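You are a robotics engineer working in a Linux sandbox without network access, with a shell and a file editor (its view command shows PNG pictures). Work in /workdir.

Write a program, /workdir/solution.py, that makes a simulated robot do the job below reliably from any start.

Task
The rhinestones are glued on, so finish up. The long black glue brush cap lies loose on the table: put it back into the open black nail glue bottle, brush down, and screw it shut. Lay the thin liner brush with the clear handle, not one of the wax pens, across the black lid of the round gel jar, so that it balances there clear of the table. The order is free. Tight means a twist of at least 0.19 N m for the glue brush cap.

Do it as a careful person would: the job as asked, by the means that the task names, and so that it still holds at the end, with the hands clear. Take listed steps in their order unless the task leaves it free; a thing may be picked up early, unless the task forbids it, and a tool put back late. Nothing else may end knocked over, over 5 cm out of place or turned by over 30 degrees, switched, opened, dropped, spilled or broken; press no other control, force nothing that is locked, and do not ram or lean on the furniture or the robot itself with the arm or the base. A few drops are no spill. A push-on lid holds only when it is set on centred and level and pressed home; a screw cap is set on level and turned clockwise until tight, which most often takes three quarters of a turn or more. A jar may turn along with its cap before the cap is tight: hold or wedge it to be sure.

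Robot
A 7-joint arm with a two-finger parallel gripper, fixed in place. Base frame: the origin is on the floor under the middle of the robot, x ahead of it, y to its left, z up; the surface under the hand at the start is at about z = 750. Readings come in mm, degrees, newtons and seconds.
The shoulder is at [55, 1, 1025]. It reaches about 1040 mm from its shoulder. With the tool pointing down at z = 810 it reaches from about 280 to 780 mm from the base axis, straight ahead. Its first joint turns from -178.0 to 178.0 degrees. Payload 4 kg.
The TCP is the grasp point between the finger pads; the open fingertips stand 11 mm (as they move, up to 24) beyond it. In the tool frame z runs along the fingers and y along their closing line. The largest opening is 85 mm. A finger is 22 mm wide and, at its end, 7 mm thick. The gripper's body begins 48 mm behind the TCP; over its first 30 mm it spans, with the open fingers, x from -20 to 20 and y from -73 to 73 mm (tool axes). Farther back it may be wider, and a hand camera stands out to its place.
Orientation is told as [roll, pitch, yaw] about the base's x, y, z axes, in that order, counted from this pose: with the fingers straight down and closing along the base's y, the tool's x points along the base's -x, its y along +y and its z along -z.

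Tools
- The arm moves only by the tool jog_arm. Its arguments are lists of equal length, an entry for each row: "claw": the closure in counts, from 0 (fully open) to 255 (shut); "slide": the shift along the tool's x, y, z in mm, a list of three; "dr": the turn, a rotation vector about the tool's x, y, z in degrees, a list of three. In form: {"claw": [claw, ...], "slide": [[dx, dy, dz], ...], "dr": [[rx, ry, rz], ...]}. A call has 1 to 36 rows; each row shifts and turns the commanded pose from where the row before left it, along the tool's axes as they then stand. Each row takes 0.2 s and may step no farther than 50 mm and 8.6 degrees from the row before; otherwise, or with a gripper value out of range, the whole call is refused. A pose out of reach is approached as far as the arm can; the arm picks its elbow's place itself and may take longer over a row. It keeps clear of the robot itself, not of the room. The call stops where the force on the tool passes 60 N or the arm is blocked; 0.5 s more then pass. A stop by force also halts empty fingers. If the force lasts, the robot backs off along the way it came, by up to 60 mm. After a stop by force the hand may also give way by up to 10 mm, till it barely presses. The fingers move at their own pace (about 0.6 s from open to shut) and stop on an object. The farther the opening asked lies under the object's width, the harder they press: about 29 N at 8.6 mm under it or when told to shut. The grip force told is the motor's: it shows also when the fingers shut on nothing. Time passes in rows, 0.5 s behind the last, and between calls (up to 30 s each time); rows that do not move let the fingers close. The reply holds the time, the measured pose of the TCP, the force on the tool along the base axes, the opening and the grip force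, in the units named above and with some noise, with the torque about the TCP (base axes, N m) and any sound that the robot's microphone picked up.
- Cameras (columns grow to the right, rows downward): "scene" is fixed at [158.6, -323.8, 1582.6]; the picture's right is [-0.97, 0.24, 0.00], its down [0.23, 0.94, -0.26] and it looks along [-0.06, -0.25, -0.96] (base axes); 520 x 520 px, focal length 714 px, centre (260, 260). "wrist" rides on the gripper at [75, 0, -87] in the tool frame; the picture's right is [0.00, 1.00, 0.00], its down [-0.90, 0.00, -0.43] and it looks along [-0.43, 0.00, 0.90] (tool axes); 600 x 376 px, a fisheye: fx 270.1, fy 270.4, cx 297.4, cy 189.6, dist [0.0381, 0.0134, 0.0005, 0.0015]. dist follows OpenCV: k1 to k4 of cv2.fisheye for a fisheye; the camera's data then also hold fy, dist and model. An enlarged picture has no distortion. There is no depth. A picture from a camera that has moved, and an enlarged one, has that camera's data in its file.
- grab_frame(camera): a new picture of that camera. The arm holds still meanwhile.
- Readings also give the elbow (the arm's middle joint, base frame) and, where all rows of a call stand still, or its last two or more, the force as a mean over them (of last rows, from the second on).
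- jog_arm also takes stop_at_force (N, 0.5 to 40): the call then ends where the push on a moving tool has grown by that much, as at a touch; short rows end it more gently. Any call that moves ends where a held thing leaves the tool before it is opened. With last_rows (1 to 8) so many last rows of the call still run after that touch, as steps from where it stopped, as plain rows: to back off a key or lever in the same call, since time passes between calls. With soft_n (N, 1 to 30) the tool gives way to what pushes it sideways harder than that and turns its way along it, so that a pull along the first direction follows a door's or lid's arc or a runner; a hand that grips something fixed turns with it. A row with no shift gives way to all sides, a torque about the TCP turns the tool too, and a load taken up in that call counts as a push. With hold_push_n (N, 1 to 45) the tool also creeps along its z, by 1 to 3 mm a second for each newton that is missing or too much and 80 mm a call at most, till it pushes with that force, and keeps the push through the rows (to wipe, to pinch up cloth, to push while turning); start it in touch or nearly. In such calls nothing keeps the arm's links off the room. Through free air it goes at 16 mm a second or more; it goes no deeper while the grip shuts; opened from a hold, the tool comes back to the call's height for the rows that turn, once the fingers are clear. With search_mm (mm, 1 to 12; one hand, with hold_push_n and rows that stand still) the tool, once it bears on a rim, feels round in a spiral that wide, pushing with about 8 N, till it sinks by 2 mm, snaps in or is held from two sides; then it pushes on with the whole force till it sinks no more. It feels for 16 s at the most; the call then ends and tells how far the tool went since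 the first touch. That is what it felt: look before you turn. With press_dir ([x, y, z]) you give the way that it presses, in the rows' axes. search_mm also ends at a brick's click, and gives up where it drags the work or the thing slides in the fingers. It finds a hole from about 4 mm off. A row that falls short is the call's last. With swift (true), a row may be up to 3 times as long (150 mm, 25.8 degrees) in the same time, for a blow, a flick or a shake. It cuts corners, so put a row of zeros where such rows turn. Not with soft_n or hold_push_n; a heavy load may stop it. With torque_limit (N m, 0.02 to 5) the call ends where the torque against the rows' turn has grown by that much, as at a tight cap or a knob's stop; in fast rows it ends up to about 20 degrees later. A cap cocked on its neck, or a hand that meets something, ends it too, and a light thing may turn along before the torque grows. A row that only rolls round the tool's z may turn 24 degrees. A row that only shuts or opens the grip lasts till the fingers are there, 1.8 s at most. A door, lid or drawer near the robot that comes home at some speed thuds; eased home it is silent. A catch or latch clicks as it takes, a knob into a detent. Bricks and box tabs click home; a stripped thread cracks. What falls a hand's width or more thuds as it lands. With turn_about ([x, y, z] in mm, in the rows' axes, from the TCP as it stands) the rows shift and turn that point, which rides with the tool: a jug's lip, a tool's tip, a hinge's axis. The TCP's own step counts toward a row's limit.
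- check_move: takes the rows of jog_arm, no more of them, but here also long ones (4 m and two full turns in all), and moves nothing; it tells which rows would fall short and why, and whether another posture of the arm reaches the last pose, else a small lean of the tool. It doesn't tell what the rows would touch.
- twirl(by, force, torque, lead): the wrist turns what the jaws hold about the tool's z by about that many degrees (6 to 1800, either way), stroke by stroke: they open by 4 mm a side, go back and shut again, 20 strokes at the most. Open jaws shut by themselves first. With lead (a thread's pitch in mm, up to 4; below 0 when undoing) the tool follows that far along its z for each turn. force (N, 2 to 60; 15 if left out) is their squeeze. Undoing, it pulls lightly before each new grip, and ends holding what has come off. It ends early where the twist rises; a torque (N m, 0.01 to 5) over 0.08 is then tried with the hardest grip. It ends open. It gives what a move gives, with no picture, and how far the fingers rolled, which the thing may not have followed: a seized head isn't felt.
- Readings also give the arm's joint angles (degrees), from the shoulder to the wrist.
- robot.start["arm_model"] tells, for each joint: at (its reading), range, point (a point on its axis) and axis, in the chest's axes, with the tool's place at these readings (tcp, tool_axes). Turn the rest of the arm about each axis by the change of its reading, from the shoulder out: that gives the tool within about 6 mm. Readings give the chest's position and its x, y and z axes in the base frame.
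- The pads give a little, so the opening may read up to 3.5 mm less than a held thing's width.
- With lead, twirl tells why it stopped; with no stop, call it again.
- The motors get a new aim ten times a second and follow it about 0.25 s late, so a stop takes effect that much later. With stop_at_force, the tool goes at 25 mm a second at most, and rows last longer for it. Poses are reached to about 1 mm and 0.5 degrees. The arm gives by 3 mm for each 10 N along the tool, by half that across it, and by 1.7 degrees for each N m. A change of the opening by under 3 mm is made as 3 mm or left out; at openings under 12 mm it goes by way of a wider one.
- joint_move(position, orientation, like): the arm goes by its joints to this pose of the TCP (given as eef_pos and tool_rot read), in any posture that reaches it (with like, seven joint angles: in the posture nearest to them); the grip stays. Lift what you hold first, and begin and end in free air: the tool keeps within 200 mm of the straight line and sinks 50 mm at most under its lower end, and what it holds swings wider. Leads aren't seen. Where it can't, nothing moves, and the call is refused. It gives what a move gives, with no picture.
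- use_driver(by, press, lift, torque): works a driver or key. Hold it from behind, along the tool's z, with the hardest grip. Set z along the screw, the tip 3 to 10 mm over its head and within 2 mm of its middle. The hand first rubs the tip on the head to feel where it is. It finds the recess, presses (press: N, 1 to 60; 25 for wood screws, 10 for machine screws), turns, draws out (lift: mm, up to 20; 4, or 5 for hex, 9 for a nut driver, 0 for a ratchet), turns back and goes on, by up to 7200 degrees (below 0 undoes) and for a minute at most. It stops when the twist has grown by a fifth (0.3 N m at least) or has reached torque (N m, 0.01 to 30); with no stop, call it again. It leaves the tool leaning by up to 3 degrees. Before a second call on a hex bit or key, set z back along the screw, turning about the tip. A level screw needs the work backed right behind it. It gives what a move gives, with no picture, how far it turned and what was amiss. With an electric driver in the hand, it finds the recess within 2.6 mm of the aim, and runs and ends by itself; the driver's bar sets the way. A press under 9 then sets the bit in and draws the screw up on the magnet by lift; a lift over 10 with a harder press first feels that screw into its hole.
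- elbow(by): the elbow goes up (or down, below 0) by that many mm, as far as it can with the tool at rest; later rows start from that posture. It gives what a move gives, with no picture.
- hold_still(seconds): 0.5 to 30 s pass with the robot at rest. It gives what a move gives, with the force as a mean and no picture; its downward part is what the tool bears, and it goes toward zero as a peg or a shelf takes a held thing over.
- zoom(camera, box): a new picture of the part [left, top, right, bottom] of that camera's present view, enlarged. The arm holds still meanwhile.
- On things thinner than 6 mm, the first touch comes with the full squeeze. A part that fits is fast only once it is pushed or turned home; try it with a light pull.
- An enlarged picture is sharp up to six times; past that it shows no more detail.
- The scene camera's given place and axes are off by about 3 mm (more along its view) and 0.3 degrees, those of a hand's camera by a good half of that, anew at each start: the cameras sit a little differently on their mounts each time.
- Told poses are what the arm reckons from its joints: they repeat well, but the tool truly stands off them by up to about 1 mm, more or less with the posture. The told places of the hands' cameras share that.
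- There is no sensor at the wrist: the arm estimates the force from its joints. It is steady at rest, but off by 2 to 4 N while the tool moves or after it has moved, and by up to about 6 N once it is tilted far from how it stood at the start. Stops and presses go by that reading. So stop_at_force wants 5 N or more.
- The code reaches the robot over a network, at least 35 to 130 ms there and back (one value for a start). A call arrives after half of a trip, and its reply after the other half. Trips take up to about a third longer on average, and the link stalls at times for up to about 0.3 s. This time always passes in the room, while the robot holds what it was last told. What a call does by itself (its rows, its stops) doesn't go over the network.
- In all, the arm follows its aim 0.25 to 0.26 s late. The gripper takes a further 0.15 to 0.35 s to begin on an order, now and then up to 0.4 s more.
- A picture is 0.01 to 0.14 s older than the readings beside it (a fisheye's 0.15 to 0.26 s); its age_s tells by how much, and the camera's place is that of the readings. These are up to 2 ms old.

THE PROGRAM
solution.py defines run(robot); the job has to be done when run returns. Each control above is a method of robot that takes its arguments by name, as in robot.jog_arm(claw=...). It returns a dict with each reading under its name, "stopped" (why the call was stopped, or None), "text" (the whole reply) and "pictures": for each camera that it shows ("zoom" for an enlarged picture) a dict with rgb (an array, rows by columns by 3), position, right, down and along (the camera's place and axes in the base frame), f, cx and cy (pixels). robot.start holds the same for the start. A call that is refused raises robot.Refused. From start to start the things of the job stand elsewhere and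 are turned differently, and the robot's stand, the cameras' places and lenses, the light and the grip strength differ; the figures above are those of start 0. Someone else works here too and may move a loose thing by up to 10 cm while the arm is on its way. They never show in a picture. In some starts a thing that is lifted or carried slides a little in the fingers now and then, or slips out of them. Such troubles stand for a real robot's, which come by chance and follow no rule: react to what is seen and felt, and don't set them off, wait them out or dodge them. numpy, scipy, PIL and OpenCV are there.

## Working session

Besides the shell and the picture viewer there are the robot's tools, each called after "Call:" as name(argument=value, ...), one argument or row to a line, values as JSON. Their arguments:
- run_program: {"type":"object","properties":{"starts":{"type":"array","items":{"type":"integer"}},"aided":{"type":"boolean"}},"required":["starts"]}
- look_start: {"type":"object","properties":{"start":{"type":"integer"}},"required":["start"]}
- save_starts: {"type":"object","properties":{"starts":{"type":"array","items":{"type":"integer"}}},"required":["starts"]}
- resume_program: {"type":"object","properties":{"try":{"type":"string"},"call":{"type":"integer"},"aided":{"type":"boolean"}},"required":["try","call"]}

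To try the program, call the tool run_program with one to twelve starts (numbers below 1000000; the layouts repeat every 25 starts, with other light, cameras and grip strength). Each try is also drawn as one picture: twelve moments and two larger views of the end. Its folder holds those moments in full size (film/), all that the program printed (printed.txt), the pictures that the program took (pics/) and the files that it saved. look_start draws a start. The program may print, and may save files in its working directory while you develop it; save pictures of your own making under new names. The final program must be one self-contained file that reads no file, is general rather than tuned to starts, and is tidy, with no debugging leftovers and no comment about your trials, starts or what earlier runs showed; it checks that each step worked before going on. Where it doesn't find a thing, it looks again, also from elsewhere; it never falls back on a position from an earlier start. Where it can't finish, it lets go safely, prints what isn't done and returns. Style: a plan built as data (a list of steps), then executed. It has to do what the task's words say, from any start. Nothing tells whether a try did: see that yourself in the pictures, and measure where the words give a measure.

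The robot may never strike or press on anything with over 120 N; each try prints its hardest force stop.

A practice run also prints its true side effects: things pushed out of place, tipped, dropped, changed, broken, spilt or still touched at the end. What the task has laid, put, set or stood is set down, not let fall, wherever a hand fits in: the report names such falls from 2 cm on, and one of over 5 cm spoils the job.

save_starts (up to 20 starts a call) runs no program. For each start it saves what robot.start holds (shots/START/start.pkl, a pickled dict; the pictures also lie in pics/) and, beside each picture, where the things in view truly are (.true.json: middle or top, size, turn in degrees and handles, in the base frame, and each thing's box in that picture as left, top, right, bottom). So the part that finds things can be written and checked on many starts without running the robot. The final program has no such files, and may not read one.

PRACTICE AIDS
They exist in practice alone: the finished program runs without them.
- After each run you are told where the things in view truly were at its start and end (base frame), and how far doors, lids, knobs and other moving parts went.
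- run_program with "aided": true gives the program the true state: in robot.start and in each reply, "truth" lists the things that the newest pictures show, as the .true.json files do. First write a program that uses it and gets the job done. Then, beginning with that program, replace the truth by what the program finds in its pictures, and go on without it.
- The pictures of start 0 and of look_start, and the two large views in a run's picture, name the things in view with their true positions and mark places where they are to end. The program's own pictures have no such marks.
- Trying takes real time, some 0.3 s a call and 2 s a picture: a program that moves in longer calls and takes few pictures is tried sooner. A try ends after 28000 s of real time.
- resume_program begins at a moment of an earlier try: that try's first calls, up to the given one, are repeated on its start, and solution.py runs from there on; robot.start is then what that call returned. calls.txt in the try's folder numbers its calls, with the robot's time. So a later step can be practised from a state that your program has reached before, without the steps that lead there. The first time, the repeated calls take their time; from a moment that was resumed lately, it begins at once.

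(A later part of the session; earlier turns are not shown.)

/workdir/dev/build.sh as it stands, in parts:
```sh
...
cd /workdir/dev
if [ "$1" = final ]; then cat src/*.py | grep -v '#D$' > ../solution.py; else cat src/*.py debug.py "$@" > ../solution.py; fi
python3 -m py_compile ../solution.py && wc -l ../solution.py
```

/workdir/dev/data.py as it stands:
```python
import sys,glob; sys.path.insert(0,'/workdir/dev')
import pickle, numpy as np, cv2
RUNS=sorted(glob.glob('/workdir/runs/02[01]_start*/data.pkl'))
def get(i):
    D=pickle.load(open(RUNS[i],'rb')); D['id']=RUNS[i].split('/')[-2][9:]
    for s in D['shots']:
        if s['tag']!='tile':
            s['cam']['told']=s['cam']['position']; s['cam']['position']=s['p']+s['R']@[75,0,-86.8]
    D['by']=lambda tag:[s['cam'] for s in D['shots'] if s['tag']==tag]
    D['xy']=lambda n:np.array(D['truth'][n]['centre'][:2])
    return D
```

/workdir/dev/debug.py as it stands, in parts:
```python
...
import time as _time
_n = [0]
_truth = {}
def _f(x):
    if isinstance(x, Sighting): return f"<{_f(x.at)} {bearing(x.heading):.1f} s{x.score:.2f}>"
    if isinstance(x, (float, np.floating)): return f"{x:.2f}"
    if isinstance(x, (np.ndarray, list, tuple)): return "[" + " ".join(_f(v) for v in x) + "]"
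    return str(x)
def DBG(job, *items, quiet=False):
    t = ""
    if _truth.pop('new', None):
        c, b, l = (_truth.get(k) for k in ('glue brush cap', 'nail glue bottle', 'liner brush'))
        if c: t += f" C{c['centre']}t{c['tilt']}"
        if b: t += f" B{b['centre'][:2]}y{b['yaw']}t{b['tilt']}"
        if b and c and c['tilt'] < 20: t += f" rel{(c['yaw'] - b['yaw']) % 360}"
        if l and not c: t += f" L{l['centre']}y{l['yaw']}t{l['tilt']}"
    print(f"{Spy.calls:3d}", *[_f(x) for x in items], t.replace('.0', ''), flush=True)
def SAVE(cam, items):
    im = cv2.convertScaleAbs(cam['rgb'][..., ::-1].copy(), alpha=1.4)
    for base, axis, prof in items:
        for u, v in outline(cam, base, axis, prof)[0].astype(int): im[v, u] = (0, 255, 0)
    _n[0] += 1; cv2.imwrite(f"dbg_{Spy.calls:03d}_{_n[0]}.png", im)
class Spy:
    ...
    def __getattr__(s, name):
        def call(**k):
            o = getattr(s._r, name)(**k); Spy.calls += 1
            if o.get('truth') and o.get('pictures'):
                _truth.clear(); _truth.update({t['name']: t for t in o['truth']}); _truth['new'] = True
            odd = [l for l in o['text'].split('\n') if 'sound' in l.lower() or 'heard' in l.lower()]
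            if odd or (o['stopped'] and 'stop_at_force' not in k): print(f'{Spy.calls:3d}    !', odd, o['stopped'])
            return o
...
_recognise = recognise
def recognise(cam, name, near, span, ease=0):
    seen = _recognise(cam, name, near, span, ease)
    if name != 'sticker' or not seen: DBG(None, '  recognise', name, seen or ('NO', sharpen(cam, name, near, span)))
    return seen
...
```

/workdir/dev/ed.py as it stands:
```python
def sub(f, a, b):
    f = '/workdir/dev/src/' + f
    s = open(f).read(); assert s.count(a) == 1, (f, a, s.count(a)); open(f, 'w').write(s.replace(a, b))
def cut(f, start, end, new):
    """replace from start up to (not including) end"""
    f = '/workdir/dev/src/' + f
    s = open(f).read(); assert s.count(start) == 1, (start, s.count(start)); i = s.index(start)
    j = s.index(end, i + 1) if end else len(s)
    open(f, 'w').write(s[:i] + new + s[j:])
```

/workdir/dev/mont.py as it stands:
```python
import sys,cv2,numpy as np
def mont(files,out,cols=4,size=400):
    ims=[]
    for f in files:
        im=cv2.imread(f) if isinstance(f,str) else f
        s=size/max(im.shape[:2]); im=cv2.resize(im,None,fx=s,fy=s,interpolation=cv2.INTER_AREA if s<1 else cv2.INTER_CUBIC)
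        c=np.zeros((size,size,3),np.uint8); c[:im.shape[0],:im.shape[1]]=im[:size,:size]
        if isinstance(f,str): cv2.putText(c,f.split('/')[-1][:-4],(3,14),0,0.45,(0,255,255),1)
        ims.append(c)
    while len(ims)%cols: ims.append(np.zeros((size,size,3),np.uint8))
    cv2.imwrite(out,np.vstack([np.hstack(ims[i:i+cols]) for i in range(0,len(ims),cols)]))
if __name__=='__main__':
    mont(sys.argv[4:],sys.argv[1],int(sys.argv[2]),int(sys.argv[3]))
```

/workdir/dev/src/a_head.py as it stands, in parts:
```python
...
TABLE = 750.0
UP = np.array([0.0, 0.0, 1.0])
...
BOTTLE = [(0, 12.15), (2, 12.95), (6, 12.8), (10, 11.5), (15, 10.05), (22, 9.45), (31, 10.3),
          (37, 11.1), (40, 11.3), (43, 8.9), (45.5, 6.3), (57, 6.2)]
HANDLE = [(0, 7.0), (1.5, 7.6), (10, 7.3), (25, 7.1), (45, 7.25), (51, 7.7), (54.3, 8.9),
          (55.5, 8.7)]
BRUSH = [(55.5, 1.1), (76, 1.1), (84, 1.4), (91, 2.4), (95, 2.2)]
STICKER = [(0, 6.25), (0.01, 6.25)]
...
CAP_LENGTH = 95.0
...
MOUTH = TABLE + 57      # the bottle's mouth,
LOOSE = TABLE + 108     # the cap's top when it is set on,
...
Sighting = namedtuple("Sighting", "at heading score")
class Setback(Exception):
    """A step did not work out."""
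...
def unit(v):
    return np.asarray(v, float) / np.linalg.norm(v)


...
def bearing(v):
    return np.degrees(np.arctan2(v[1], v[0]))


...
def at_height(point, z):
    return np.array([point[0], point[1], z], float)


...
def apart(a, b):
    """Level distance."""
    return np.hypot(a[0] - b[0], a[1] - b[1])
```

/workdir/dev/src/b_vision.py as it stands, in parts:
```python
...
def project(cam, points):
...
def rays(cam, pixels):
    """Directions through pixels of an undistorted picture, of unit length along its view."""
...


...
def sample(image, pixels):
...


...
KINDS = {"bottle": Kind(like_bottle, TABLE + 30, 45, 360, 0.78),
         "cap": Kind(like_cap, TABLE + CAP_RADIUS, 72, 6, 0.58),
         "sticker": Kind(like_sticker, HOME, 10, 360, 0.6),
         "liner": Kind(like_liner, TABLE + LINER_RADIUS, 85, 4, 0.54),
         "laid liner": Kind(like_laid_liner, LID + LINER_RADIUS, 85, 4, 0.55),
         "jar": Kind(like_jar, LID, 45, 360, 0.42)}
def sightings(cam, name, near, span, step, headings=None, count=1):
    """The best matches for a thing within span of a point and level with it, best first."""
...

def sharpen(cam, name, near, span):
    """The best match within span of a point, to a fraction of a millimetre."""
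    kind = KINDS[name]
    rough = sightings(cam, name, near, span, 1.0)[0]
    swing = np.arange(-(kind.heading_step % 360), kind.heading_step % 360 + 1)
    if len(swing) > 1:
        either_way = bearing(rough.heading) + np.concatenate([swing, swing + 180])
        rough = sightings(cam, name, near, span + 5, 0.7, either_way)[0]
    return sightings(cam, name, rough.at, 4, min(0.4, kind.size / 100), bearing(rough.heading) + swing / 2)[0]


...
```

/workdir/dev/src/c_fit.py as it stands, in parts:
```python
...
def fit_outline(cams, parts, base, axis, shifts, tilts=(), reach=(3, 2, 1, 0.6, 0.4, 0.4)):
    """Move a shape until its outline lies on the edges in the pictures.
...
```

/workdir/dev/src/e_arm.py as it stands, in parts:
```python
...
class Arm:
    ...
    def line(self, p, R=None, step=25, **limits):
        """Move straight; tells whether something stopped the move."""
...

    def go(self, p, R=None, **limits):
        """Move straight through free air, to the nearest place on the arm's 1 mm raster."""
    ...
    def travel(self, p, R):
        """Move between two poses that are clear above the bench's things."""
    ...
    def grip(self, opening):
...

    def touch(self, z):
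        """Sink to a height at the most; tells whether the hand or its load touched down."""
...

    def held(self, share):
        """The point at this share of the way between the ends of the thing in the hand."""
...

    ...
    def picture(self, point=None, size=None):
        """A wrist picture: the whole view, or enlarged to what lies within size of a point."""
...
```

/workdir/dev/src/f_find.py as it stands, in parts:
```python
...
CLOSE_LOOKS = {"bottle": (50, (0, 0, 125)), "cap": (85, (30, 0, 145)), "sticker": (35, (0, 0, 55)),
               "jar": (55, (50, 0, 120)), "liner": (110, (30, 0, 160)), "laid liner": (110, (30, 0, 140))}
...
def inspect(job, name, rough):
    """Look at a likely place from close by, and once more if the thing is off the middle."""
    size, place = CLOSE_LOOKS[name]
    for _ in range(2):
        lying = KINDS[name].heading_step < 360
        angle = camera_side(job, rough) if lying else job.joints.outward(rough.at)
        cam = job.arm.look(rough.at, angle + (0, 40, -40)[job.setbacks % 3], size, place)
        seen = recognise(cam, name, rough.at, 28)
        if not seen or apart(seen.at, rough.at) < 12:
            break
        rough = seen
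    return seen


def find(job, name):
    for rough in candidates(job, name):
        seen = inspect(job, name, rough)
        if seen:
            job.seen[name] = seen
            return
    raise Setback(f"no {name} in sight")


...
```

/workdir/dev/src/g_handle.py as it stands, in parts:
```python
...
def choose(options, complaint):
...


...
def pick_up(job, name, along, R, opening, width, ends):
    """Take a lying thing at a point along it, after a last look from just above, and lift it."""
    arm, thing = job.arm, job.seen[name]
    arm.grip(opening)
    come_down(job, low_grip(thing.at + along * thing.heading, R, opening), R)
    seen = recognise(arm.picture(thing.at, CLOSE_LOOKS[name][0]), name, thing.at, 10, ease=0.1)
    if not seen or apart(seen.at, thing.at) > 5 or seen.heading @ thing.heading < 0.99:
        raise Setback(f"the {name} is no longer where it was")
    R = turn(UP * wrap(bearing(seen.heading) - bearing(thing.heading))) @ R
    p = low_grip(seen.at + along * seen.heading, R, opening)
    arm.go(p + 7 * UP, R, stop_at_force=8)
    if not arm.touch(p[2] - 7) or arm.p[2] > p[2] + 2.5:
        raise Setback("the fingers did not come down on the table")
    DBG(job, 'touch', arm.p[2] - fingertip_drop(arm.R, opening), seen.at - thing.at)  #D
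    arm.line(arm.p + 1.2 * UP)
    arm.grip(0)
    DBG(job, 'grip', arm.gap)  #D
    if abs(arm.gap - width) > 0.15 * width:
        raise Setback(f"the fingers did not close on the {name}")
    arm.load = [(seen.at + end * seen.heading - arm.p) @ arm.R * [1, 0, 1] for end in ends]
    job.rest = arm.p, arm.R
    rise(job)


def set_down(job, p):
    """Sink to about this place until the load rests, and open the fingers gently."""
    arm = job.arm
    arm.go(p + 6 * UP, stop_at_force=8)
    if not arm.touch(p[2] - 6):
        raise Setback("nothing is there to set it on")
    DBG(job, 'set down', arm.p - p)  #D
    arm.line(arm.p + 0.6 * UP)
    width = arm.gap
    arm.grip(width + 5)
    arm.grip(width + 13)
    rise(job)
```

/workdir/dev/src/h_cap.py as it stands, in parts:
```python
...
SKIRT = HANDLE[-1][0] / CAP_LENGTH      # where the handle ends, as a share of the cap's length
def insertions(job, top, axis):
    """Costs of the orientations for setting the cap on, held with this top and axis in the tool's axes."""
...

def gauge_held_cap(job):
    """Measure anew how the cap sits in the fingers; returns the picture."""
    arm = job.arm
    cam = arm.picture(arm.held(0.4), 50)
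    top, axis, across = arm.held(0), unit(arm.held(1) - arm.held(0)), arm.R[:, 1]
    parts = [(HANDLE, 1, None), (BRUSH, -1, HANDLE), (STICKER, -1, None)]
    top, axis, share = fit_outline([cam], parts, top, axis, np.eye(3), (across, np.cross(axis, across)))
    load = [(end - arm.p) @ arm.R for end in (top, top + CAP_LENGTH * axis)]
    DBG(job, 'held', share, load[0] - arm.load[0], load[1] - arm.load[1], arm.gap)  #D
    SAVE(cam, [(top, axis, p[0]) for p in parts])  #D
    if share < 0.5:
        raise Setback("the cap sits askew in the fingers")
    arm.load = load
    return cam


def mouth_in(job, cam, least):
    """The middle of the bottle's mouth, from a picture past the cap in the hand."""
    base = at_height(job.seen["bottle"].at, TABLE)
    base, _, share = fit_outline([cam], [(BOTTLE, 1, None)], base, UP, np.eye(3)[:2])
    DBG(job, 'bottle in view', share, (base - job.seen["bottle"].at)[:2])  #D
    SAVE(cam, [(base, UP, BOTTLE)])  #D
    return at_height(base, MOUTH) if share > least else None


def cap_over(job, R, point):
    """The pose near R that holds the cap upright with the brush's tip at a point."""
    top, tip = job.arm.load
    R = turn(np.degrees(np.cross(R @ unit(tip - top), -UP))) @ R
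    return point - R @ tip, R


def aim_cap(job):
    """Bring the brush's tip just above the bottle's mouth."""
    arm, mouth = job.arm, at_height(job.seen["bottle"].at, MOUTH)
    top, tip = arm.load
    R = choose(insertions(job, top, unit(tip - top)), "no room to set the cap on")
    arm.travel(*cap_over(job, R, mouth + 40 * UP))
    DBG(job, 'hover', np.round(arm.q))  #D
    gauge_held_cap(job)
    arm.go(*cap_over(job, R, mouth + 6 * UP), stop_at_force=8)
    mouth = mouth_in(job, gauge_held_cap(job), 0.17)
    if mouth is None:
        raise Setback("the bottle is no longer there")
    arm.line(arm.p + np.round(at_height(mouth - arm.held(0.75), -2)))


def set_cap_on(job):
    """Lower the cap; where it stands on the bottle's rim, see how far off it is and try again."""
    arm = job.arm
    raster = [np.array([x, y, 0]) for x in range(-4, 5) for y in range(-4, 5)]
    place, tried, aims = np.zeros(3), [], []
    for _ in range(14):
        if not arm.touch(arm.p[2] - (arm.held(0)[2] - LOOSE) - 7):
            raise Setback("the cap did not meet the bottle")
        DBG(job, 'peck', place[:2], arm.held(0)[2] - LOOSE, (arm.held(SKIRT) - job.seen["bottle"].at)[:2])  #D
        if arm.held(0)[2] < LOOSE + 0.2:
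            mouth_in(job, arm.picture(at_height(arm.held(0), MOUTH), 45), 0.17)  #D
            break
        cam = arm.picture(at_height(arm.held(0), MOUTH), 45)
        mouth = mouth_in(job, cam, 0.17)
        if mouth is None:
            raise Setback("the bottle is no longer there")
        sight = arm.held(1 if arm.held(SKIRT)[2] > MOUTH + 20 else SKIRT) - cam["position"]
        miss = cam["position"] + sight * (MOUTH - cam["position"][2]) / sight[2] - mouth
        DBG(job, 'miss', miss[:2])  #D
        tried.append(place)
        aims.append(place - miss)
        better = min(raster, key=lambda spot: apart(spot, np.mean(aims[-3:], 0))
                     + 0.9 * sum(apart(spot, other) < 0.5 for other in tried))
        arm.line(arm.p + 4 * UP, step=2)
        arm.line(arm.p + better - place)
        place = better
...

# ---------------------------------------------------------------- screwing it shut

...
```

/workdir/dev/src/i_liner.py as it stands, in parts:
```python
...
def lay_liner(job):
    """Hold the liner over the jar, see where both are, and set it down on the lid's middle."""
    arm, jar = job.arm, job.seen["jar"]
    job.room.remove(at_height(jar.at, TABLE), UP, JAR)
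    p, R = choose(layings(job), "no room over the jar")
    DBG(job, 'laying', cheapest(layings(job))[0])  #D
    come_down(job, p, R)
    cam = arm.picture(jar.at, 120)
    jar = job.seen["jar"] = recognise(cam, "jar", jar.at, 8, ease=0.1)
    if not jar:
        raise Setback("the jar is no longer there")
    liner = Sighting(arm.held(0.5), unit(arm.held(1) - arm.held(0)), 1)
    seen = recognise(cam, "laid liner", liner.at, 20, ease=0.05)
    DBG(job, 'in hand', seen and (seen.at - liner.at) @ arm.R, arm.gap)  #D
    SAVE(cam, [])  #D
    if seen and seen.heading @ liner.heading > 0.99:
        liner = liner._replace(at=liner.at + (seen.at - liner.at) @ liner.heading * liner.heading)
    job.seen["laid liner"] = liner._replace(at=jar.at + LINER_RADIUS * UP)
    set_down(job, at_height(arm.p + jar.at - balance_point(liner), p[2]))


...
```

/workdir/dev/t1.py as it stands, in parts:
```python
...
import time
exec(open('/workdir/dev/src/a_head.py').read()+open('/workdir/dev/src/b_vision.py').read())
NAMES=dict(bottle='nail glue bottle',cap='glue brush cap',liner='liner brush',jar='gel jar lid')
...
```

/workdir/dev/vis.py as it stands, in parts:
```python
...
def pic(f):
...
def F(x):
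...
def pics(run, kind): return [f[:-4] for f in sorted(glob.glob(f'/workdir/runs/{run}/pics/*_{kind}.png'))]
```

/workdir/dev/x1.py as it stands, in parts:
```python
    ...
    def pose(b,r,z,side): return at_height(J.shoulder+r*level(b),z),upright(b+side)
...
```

View /tmp/m.png

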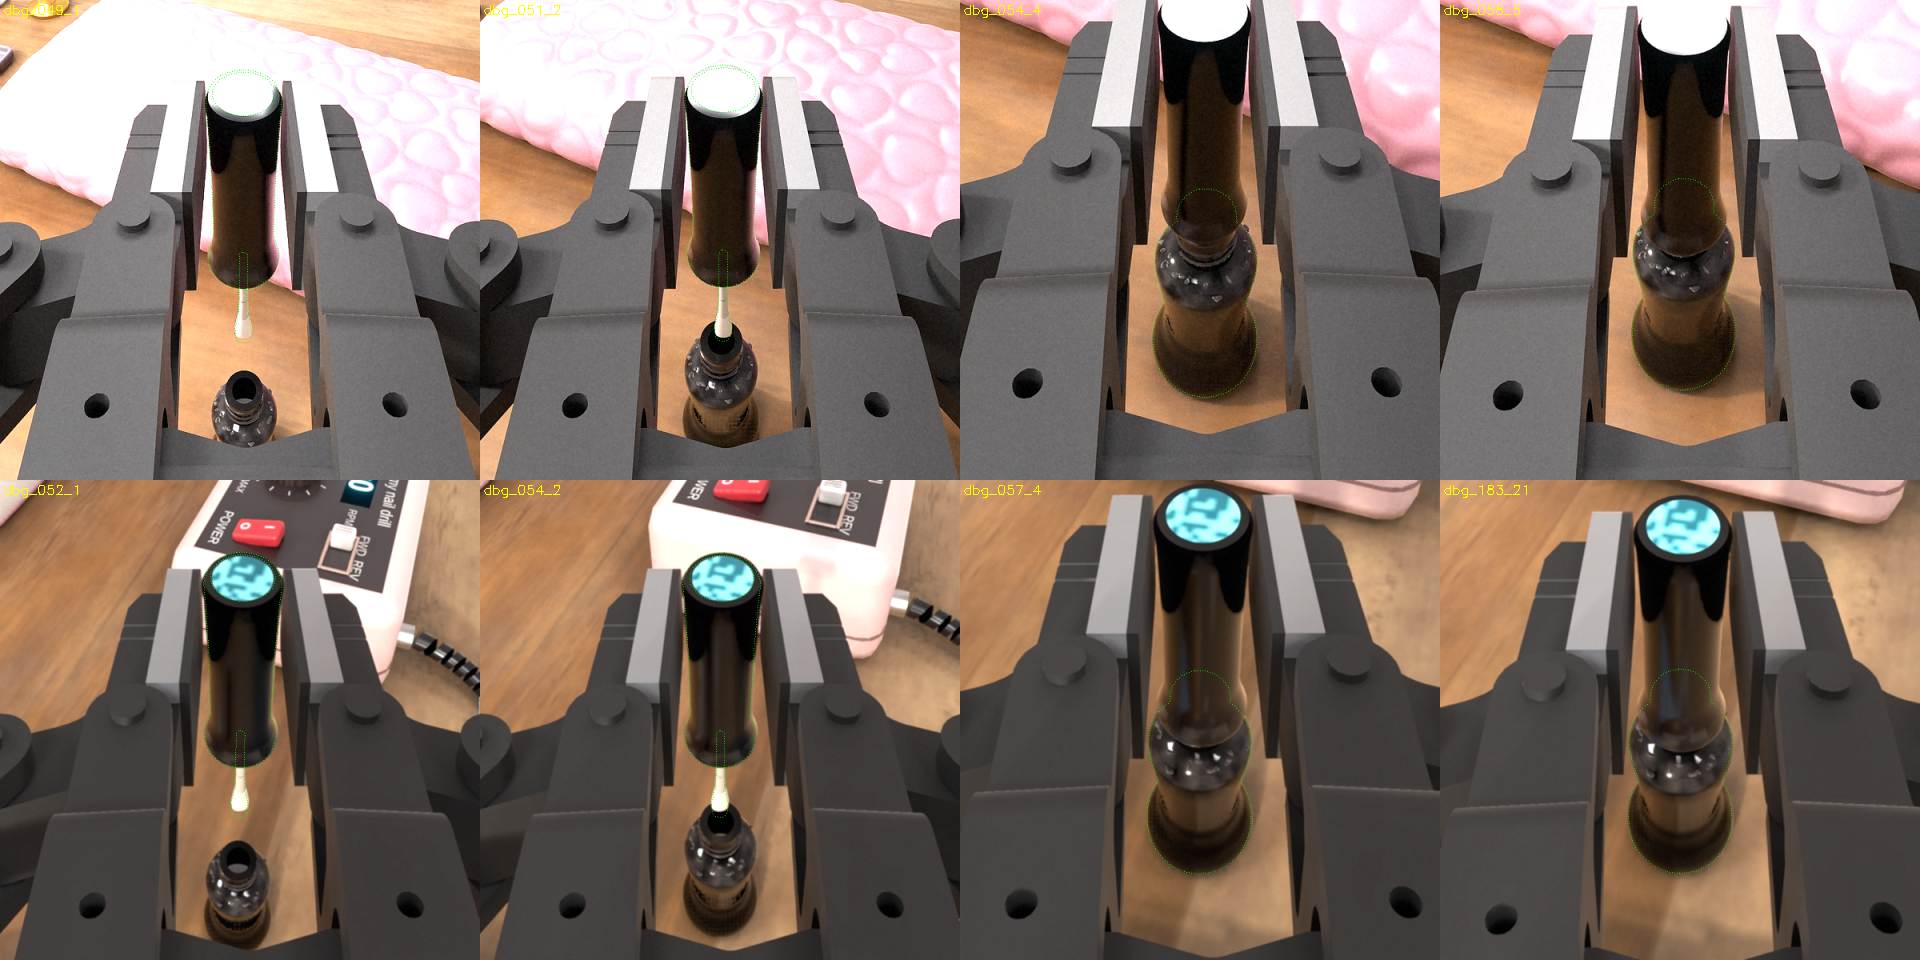

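```bash
cd /workdir/dev && cat > t27.py <<'EOF'
from vis import *
fs=pics('032_start4','zoom')
print([f[-8:-5] for f in fs])
# compare the cap region between aim picture and peck pictures by re-projecting (same camera-to-hand relation)
def to_tool(c, ref):
    rows,cols=np.indices((600,600)); pix=np.stack([cols,rows],-1)
    d=rays(ref,pix); loc=np.stack([d@ref['right'],d@ref['down'],d@ref['along']],-1)
    return loc
import itertools
cs=[pic(f) for f in fs]
for f,c in zip(fs,cs): print(f[-8:-5],F(c['position']),round(float(c['f'])),F(c['along']))
EOF
python3 t27.py | head -14; cat e5.py | tail -22; head -30 ../runs/009_start0/printed.txt | cut -c1-250
```

```text
['021', '024', '028', '032', '036', '044', '066', '068', '072', '076', '081', '086', '090', '095', '099', '104', '109', '113', '118', '122', '127', '131', '174', '178', '181', '185', '192', '210', '212', '216', '230', '232', '242', '244', '254', '256', '266', '268', '278', '280', '300', '302', '318', '322', '327', '339', '351']
021 [442.20 -417.60 992.20] 1311 [-0.29 0.32 -0.90]
024 [377.90 -448.30 991.80] 1287 [-0.25 0.35 -0.90]
028 [388.60 -345.60 991.90] 1288 [-0.35 -0.24 -0.90]
032 [265.30 -430.50 991.80] 1288 [0.35 0.24 -0.90]
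036 [606.50 -285.20 990.60] 710 [-0.29 0.32 -0.90]
044 [658.30 -334.80 870.50] 461 [-0.46 0.47 -0.76]
066 [363.00 -314.00 1028.90] 770 [-0.33 -0.68 -0.65]
068 [364.80 -310.60 993.60] 770 [-0.33 -0.70 -0.63]
072 [364.50 -310.20 946.90] 933 [-0.33 -0.70 -0.63]
076 [365.60 -310.10 946.70] 933 [-0.33 -0.70 -0.63]
081 [364.50 -309.00 946.70] 933 [-0.33 -0.70 -0.63]
086 [365.40 -310.00 947.20] 933 [-0.33 -0.70 -0.63]
090 [363.50 -310.30 947.40] 933 [-0.33 -0.70 -0.63]
def run(robot):
    a=Arm(robot); s=pickle.load(open('/workdir/shots/0/start.pkl','rb')); k=Kin(s); sc=s['pictures']['scene']
    print(robot.start.keys())
    a.claw=255; b=np.array([237,-559,778.])
    a.cp=np.array([228.5,-543.3,853.3])
    a.go(a.cp+[-1.2,-1.2,0]); 
    show(zoom_at(robot,sc,'scene',[b[0],b[1],830],45))
    o=a.go(a.cp-[0,0,15],step=2,stop_at_force=8)
    show(zoom_at(robot,sc,'scene',[b[0],b[1],830],45))
    d=a.R.T@np.array([0,0,-1.])
    o=a.take(robot.jog_arm(claw=[255]*5,slide=[[0,0,0]]*5,dr=[[0,0,0]]*5,hold_push_n=10,search_mm=3,press_dir=d.tolist())); print(o['text'])
    show(zoom_at(robot,sc,'scene',[b[0],b[1],830],45))
    a.cp=a.p; a.cR=a.R
    a.grip(claw_for(24)); show(zoom_at(robot,sc,'scene',[b[0],b[1],830],45))
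    a.grip(claw_for(40))
    a.go(a.cp-a.R[:,2]*50,step=10); show(wz(robot,[b[0],b[1],810],70))
    a.go(a.cp+[0,0,80])
    travel(a,k,[b[0],b[1],920],down(0))
    show(wz(robot,[b[0],b[1],830],50))
dict_keys(['stopped', 'text', 'time', 'eef_pos', 'tool_rot', 'contact_force', 'wrist_torque', 'finger_gap', 'gripper_force', 'joint angles', 'elbow', "joints allow a turn about the tool's z of", 'chest position', 'chest axes', 'truth', 'pictures', 'a
go [ 227.3 -544.5  853.3] err [0.1 0.2 0.4] [ 0.01 -0.02  0.1 ] F [0.6, 4.5, -0.2] gap 17.9 None q [-100.6, 61.9, -18.1, 134.1, 24.9, -80.3, 21.3]
    {'name': 'nail glue bottle', 'centre': [237.0, -559.0, 778.0], 'yaw': -118.0, 'tilt': 0, 'foot_top_z': [750.0, 807.0]}
    {'name': 'glue brush cap', 'centre': [236.0, -560.0, 819.0], 'yaw': 32.0, 'tilt': 0, 'foot_top_z': [772.0, 867.0]}
go [ 227.3 -544.5  838.3] err [0.9 0.  6.3] [-0.3  -0.08  0.11] F [-0.4, 3.3, 1.7] gap 17.9 stopped in row 8: the force on the tool changed by as much as was asked; the commanded pose now lies on the row's line, as far along as the tool got q [-100.3
    {'name': 'nail glue bottle', 'centre': [237.0, -560.0, 779.0], 'yaw': -118.0, 'tilt': 0, 'foot_top_z': [750.0, 807.0]}
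    {'name': 'glue brush cap', 'centre': [237.0, -560.0, 810.0], 'yaw': 32.0, 'tilt': 0, 'foot_top_z': [763.0, 858.0]}
time: 45.4
eef_pos: [223.7, -545.6, 844.1]
tool_rot: [-1.6, 75.8, 118.0]
contact_force: [3.6, 2.8, 7.1]
mean force: [-0.52, 3.72, 8.11]
wrist_torque: [-0.11, 0.17, -0.19]
finger_gap: 17.9
gripper_force: 28.6
joint angles: [-99.9, 64.1, -16.1, 133.4, 26.5, -83.2, 20.5]
elbow: [-10.0, -371.1, 1209.9]
joints allow a turn about the tool's z of: [300.0, -290.0]
the tool went since the first touch: [-4.3, -1.4, -0.1]
chest position: [-0.1, 0.2, 1025.0]
chest axes: [[1.0, 0.0, 0.0], [0.0, 1.0, -0.0001], [0.0, 0.0001, 1.0]]
    {'name': 'nail glue bottle', 'centre': [233.0, -561.0, 779.0], 'yaw': -107.0, 'tilt': 1, 'foot_top_z': [750.0, 807.0]}
    {'name': 'glue brush cap', 'centre': [233.0, -561.0, 810.0], 'yaw': 32.0, 'tilt': 1, 'foot_top_z': [763.0, 858.0]}
grip 183 23.9 0.0 [1.3, 2.7, 0.4]
    {'name': 'nail glue bottle', 'centre': [234.0, -561.0, 778.0], 'yaw': -107.0, 'tilt': 0, 'foot_top_z': [750.0, 807.0]}
    {'name': 'glue brush cap', 'centre': [234.0, -561.0, 810.0], 'yaw': 31.0, 'tilt': 0, 'foot_top_z': [763.0, 858.0]}
grip 135 40.0 0.0 [1.3, 2.7, 0.4]
go [ 199.7 -503.5  856.4] err [-2.22  0.17 -3.56] [0.65 0.89 0.46] F [0.5, 2.7, 0.0] gap 40.0 None q [-103.4, 63.6, -13.0, 141.3, 31.5, -88.5, 23.5]
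    {'name': 'nail glue bottle', 'centre': [234.0, -561.0, 778.0], 'yaw': -107.0, 'tilt': 0, 'foot_top_z': [750.0, 807.0]}
    {'name': 'glue brush cap', 'centre': [234.0, -561.0, 810.0], 'yaw': 31.0, 'tilt': 0, 'foot_top_z': [763.0, 858.0]}
```

```bash
cd /workdir/dev && cat > t27.py <<'EOF'
from vis import *
P='/workdir/runs/032_start4/pics/%s_zoom'
def warp(c,ref):
    rows,cols=np.indices((600,600)); d=rays(ref,np.stack([cols,rows],-1))
    return sample(c['rgb'],project(dict(c,position=0*UP),d))
ref=pic(P%'072'); g0=cv2.cvtColor(ref['rgb'],cv2.COLOR_RGB2GRAY).astype(np.float32)
mask=np.zeros((600,600),np.uint8); mask[200:,:190]=1; mask[200:,410:]=1; mask[30:200,170:225]=1; mask[30:200,375:430]=1
ims=[]
for n in ('068','076','131','216'):
    w=warp(pic(P%n),ref); g=cv2.cvtColor(w,cv2.COLOR_RGB2GRAY).astype(np.float32)
    M=np.eye(2,3,dtype=np.float32); _,M=cv2.findTransformECC(g0,g,M,cv2.MOTION_EUCLIDEAN,(3,100,1e-6),mask,5)
    g=cv2.warpAffine(g,M,(600,600),flags=cv2.INTER_LINEAR+cv2.WARP_INVERSE_MAP)
    print(n,M.round(3).tolist())
    ims.append(cv2.convertScaleAbs(np.dstack([g,g,g0]),alpha=2.2)[:520,190:410])
cv2.imwrite('/tmp/m.png',cv2.resize(np.hstack(ims),None,fx=1.7,fy=1.7,interpolation=cv2.INTER_CUBIC))
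EOF
python3 t27.py
```

```text
068 [[1.0, 0.0010000000474974513, -0.041999999433755875], [-0.0010000000474974513, 1.0, 0.8640000224113464]]
076 [[1.0, 0.0010000000474974513, 0.0949999988079071], [-0.0010000000474974513, 1.0, 0.3409999907016754]]
131 [[1.0, 0.004000000189989805, -1.843000054359436], [-0.004000000189989805, 1.0, 2.7260000705718994]]
216 [[1.0, 0.003000000026077032, -6.915999889373779], [-0.003000000026077032, 1.0, 10.256999969482422]]
```

View /tmp/m.png

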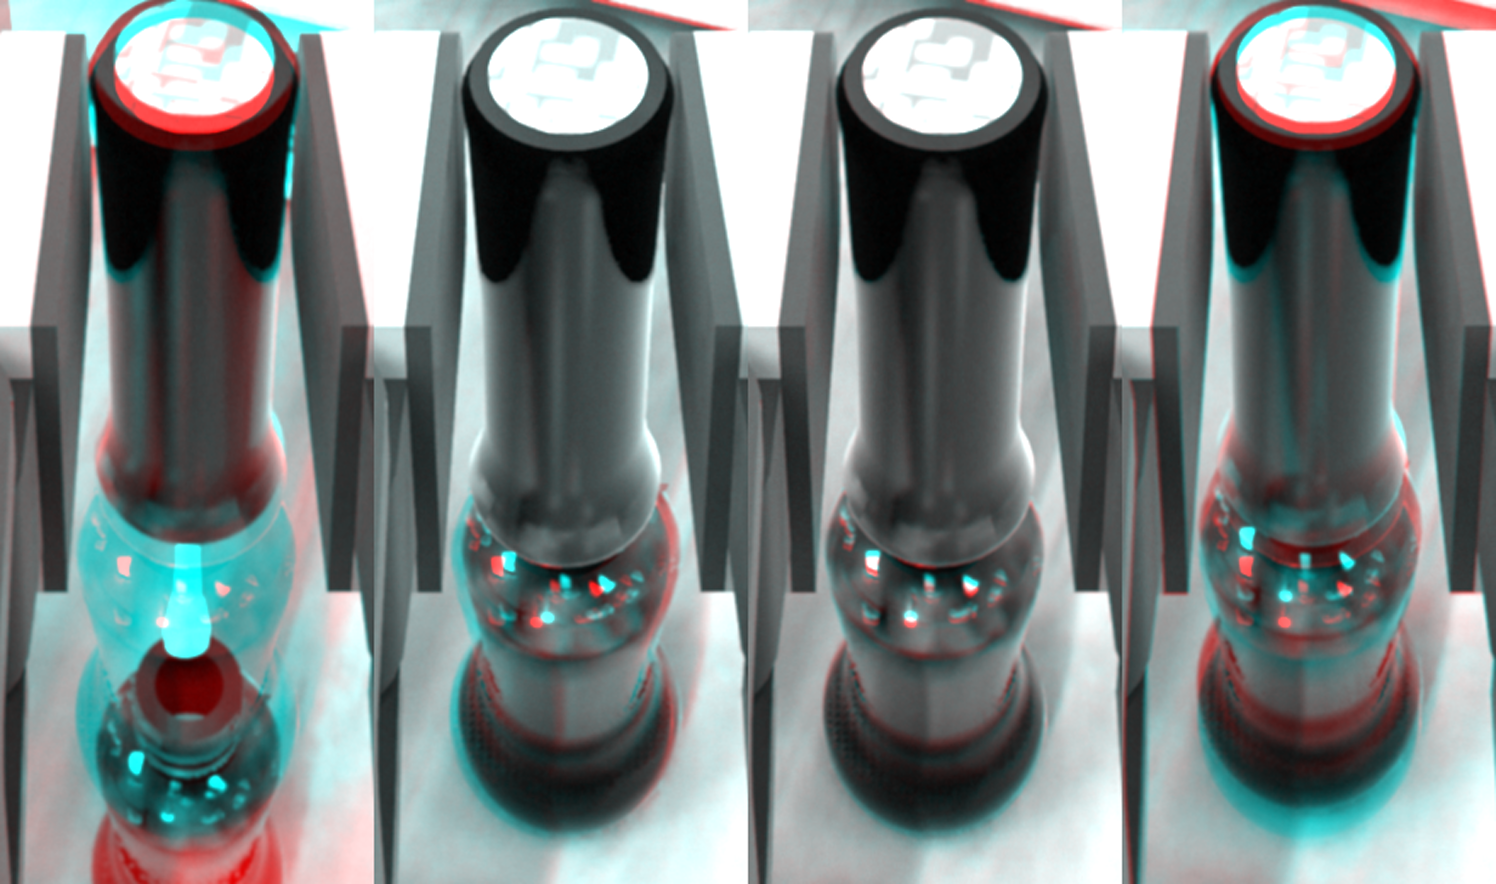

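```bash
cd /workdir/dev && python3 - <<'EOF'
from ed import *
cut('b_vision.py', 'def sharpen', None, '''def sharpen(cam, name, near, span, heading=None):
    """The best match within span of a point, to a fraction of a millimetre."""
    kind = KINDS[name]
    swing = np.arange(-(kind.heading_step % 360), kind.heading_step % 360 + 1)
    if heading is not None:
        headings = bearing(heading) + swing
    elif len(swing) > 1:
        headings = bearing(sightings(cam, name, near, span, 1.0)[0].heading) + np.append(swing, swing + 180)
    else:
        headings = swing
    rough = sightings(cam, name, near, span, 0.7, headings)[0]
    return sightings(cam, name, rough.at, 4, min(0.4, kind.size / 100), bearing(rough.heading) + swing / 2)[0]


def recognise(cam, name, near, span, heading=None, ease=0.0):
    """The thing as a close picture shows it, or None; ease allows for fingers in the view."""
    seen = sharpen(cam, name, near, span, heading)
    return seen if seen.score >= KINDS[name].sure - ease else None


''')
sub('f_find.py', 'recognise(cam, name, rough.at, 28)', 'recognise(cam, name, rough.at, 32)')
sub('g_handle.py', '''    seen = recognise(arm.picture(thing.at, CLOSE_LOOKS[name][0]), name, thing.at, 10, ease=0.1)
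    if not seen or apart(seen.at, thing.at) > 5 or seen.heading @ thing.heading < 0.99:''',
'''    seen = recognise(arm.picture(thing.at, CLOSE_LOOKS[name][0]), name, thing.at, 10, thing.heading, ease=0.1)
    if not seen or apart(seen.at, thing.at) > 5:''')
sub('g_handle.py', 'arm.touch(p[2] - 7)', 'arm.touch(p[2] - 11)')
sub('g_handle.py', 'arm.touch(p[2] - 6)', 'arm.touch(p[2] - 11)')
sub('i_liner.py', 'recognise(cam, "laid liner", liner.at, 20, ease=0.05)', 'recognise(cam, "laid liner", liner.at, 20, liner.heading)')
sub('i_liner.py', '    if seen and seen.heading @ liner.heading > 0.99:', '    if seen:')

cut('h_cap.py', 'def gauge_held_cap', 'def cap_over', '''def gauge_held_cap(job):
    """Measure anew how the cap sits in the fingers; returns the picture."""
    arm = job.arm
    cam = arm.picture(arm.held(0.4), 55)
    top, axis, across = arm.held(0), unit(arm.held(1) - arm.held(0)), arm.R[:, 1]
    parts = [(HANDLE, 1, None), (BRUSH, -1, HANDLE), (STICKER, -1, None)]
    sideways, fits = np.cross(axis, across), []
    for along, aside in ((0, 0), (5, 0), (0, 5), (0, -5), (-5, 0), (10, 0), (10, 5), (10, -5), (16, 0)):
        start = top + along * axis + aside * sideways
        fits.append(fit_outline([cam], parts, start, axis, np.eye(3), (across, sideways)))
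        if fits[-1][2] > 0.62:
            break
    top, axis, share = max(fits, key=lambda fit: fit[2])
    load = [(end - arm.p) @ arm.R for end in (top, top + CAP_LENGTH * axis)]
    DBG(job, 'held', share, len(fits), load[0] - arm.load[0], load[1] - arm.load[1], arm.gap)  #D
    SAVE(cam, [(top, axis, p[0]) for p in parts])  #D
    if share < 0.45:
        raise Setback("the cap sits askew in the fingers")
    arm.load = load
    return cam


def bottle_in(job, cam):
    """Correct the bottle's place from a picture past the cap in the hand; tells whether it shows."""
    bottle = job.seen["bottle"]
    base, _, share = fit_outline([cam], [(BOTTLE, 1, None)], at_height(bottle.at, TABLE), UP, np.eye(3)[:2])
    DBG(job, 'bottle in view', share, (base - bottle.at)[:2])  #D
    SAVE(cam, [(base, UP, BOTTLE)])  #D
    if share > 0.17:
        job.seen["bottle"] = bottle._replace(at=at_height(base, bottle.at[2]))
    return share > 0.17


''')
cut('h_cap.py', 'def aim_cap', '# ---------------------------------------------------------------- screwing', '''def aim_cap(job):
    """Bring the brush's tip just above the bottle's mouth."""
    arm, mouth = job.arm, at_height(job.seen["bottle"].at, MOUTH)
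    top, tip = arm.load
    R = choose(insertions(job, top, unit(tip - top)), "no room to set the cap on")
    arm.travel(*cap_over(job, R, mouth + 40 * UP))
    DBG(job, 'hover', np.round(arm.q))  #D
    gauge_held_cap(job)
    arm.go(*cap_over(job, R, mouth + 6 * UP), stop_at_force=8)
    if not bottle_in(job, gauge_held_cap(job)):
        raise Setback("the bottle is no longer there")
    arm.line(arm.p + np.round(at_height(job.seen["bottle"].at - arm.held(0.75), -2)))


def thread_has_caught(job):
    """Lift the cap a little: once it sits on the neck, the bottle comes up with it."""
    arm, mouth = job.arm, at_height(job.seen["bottle"].at, MOUTH)
    bottle_in(job, arm.picture(mouth, 45))
    arm.line(arm.p + 7 * UP, step=2)
    cam = arm.picture(mouth, 45)
    base, _, share = fit_outline([cam], [(BOTTLE, 1, None)], at_height(job.seen["bottle"].at, TABLE + 3), UP, [UP])
    DBG(job, 'lifted', base[2] - TABLE, share)  #D
    SAVE(cam, [(base, UP, BOTTLE)])  #D
    return base[2] > TABLE + 3


def miss_on_rim(job, p, R):
    """How far the cap was off the mouth when it stood on the rim with the hand in this pose."""
    top, tip = job.arm.load
    eye = p + R @ job.arm.eye
    sight = p + R @ (top + SKIRT * (tip - top)) - eye
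    return eye + sight * (MOUTH - eye[2]) / sight[2] - at_height(job.seen["bottle"].at, MOUTH)


def set_cap_on(job):
    """Lower the cap; where it stands on the bottle's rim, see how far off it is and try again."""
    arm = job.arm
    raster = [np.array([x, y, 0]) for x in range(-7, 8) for y in range(-7, 8)]
    place, tried, aims = np.zeros(3), [], []
    for _ in range(12):
        if not arm.touch(arm.p[2] - (arm.held(0)[2] - LOOSE) - 13):
            raise Setback("the cap did not meet the bottle")
        DBG(job, 'peck', place[:2], arm.held(0)[2] - LOOSE, (arm.held(SKIRT) - job.seen["bottle"].at)[:2])  #D
        if arm.held(0)[2] > LOOSE + 20:
            raise Setback("the brush did not go into the bottle")
        p, R = arm.p, arm.R
        if thread_has_caught(job):
            break
        arm.line(at_height(arm.p, p[2] + 30), step=6)
        gauge_held_cap(job)
        DBG(job, 'miss', miss_on_rim(job, p, R)[:2])  #D
        tried.append(place)
        aims.append(place - miss_on_rim(job, p, R))
        better = min(raster, key=lambda spot: apart(spot, np.mean(aims[-2:], 0))
                     + 0.9 * sum(apart(spot, other) < 0.5 for other in tried))
        arm.line(arm.p + better - place - 20 * UP, step=6)
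        place = better
    else:
        raise Setback("the cap does not go onto the neck")
    job.seen["sticker"] = Sighting(at_height(job.seen["bottle"].at, LOOSE), UP, 1)
    arm.touch(p[2] - 11)
    arm.grip(24)
    arm.grip(40)
    arm.go(arm.p + 75 * UP, step=10)


''')
s = open('debug.py').read()
s = s.replace('''    print(f"{Spy.calls:3d}", *[_f(x) for x in items], t.replace('.0', ''), flush=True)''', '''    with open('log.txt', 'a') as f: _print(f"{Spy.calls:3d}", *[_f(x) for x in items], t.replace('.0', ''), file=f)''')
s = s.replace("_n = [0]\n", "_n = [0]\n_print = print\ndef print(*a): _print(Spy.calls, *a, flush=True); DBG(None, '##', *a)\n")
s = s.replace("print(f'{Spy.calls:3d}    !', odd, o['stopped'])", "DBG(None, '   !', odd, str(o['stopped'])[:60])")
s = s.replace('''def recognise(cam, name, near, span, ease=0):
    seen = _recognise(cam, name, near, span, ease)''', '''def recognise(cam, name, near, span, heading=None, ease=0):
    seen = _recognise(cam, name, near, span, heading, ease)''').replace("sharpen(cam, name, near, span))", "sharpen(cam, name, near, span, heading))")
open('debug.py', 'w').write(s)
EOF
./build.sh
```

```text
1394 ../solution.py
```

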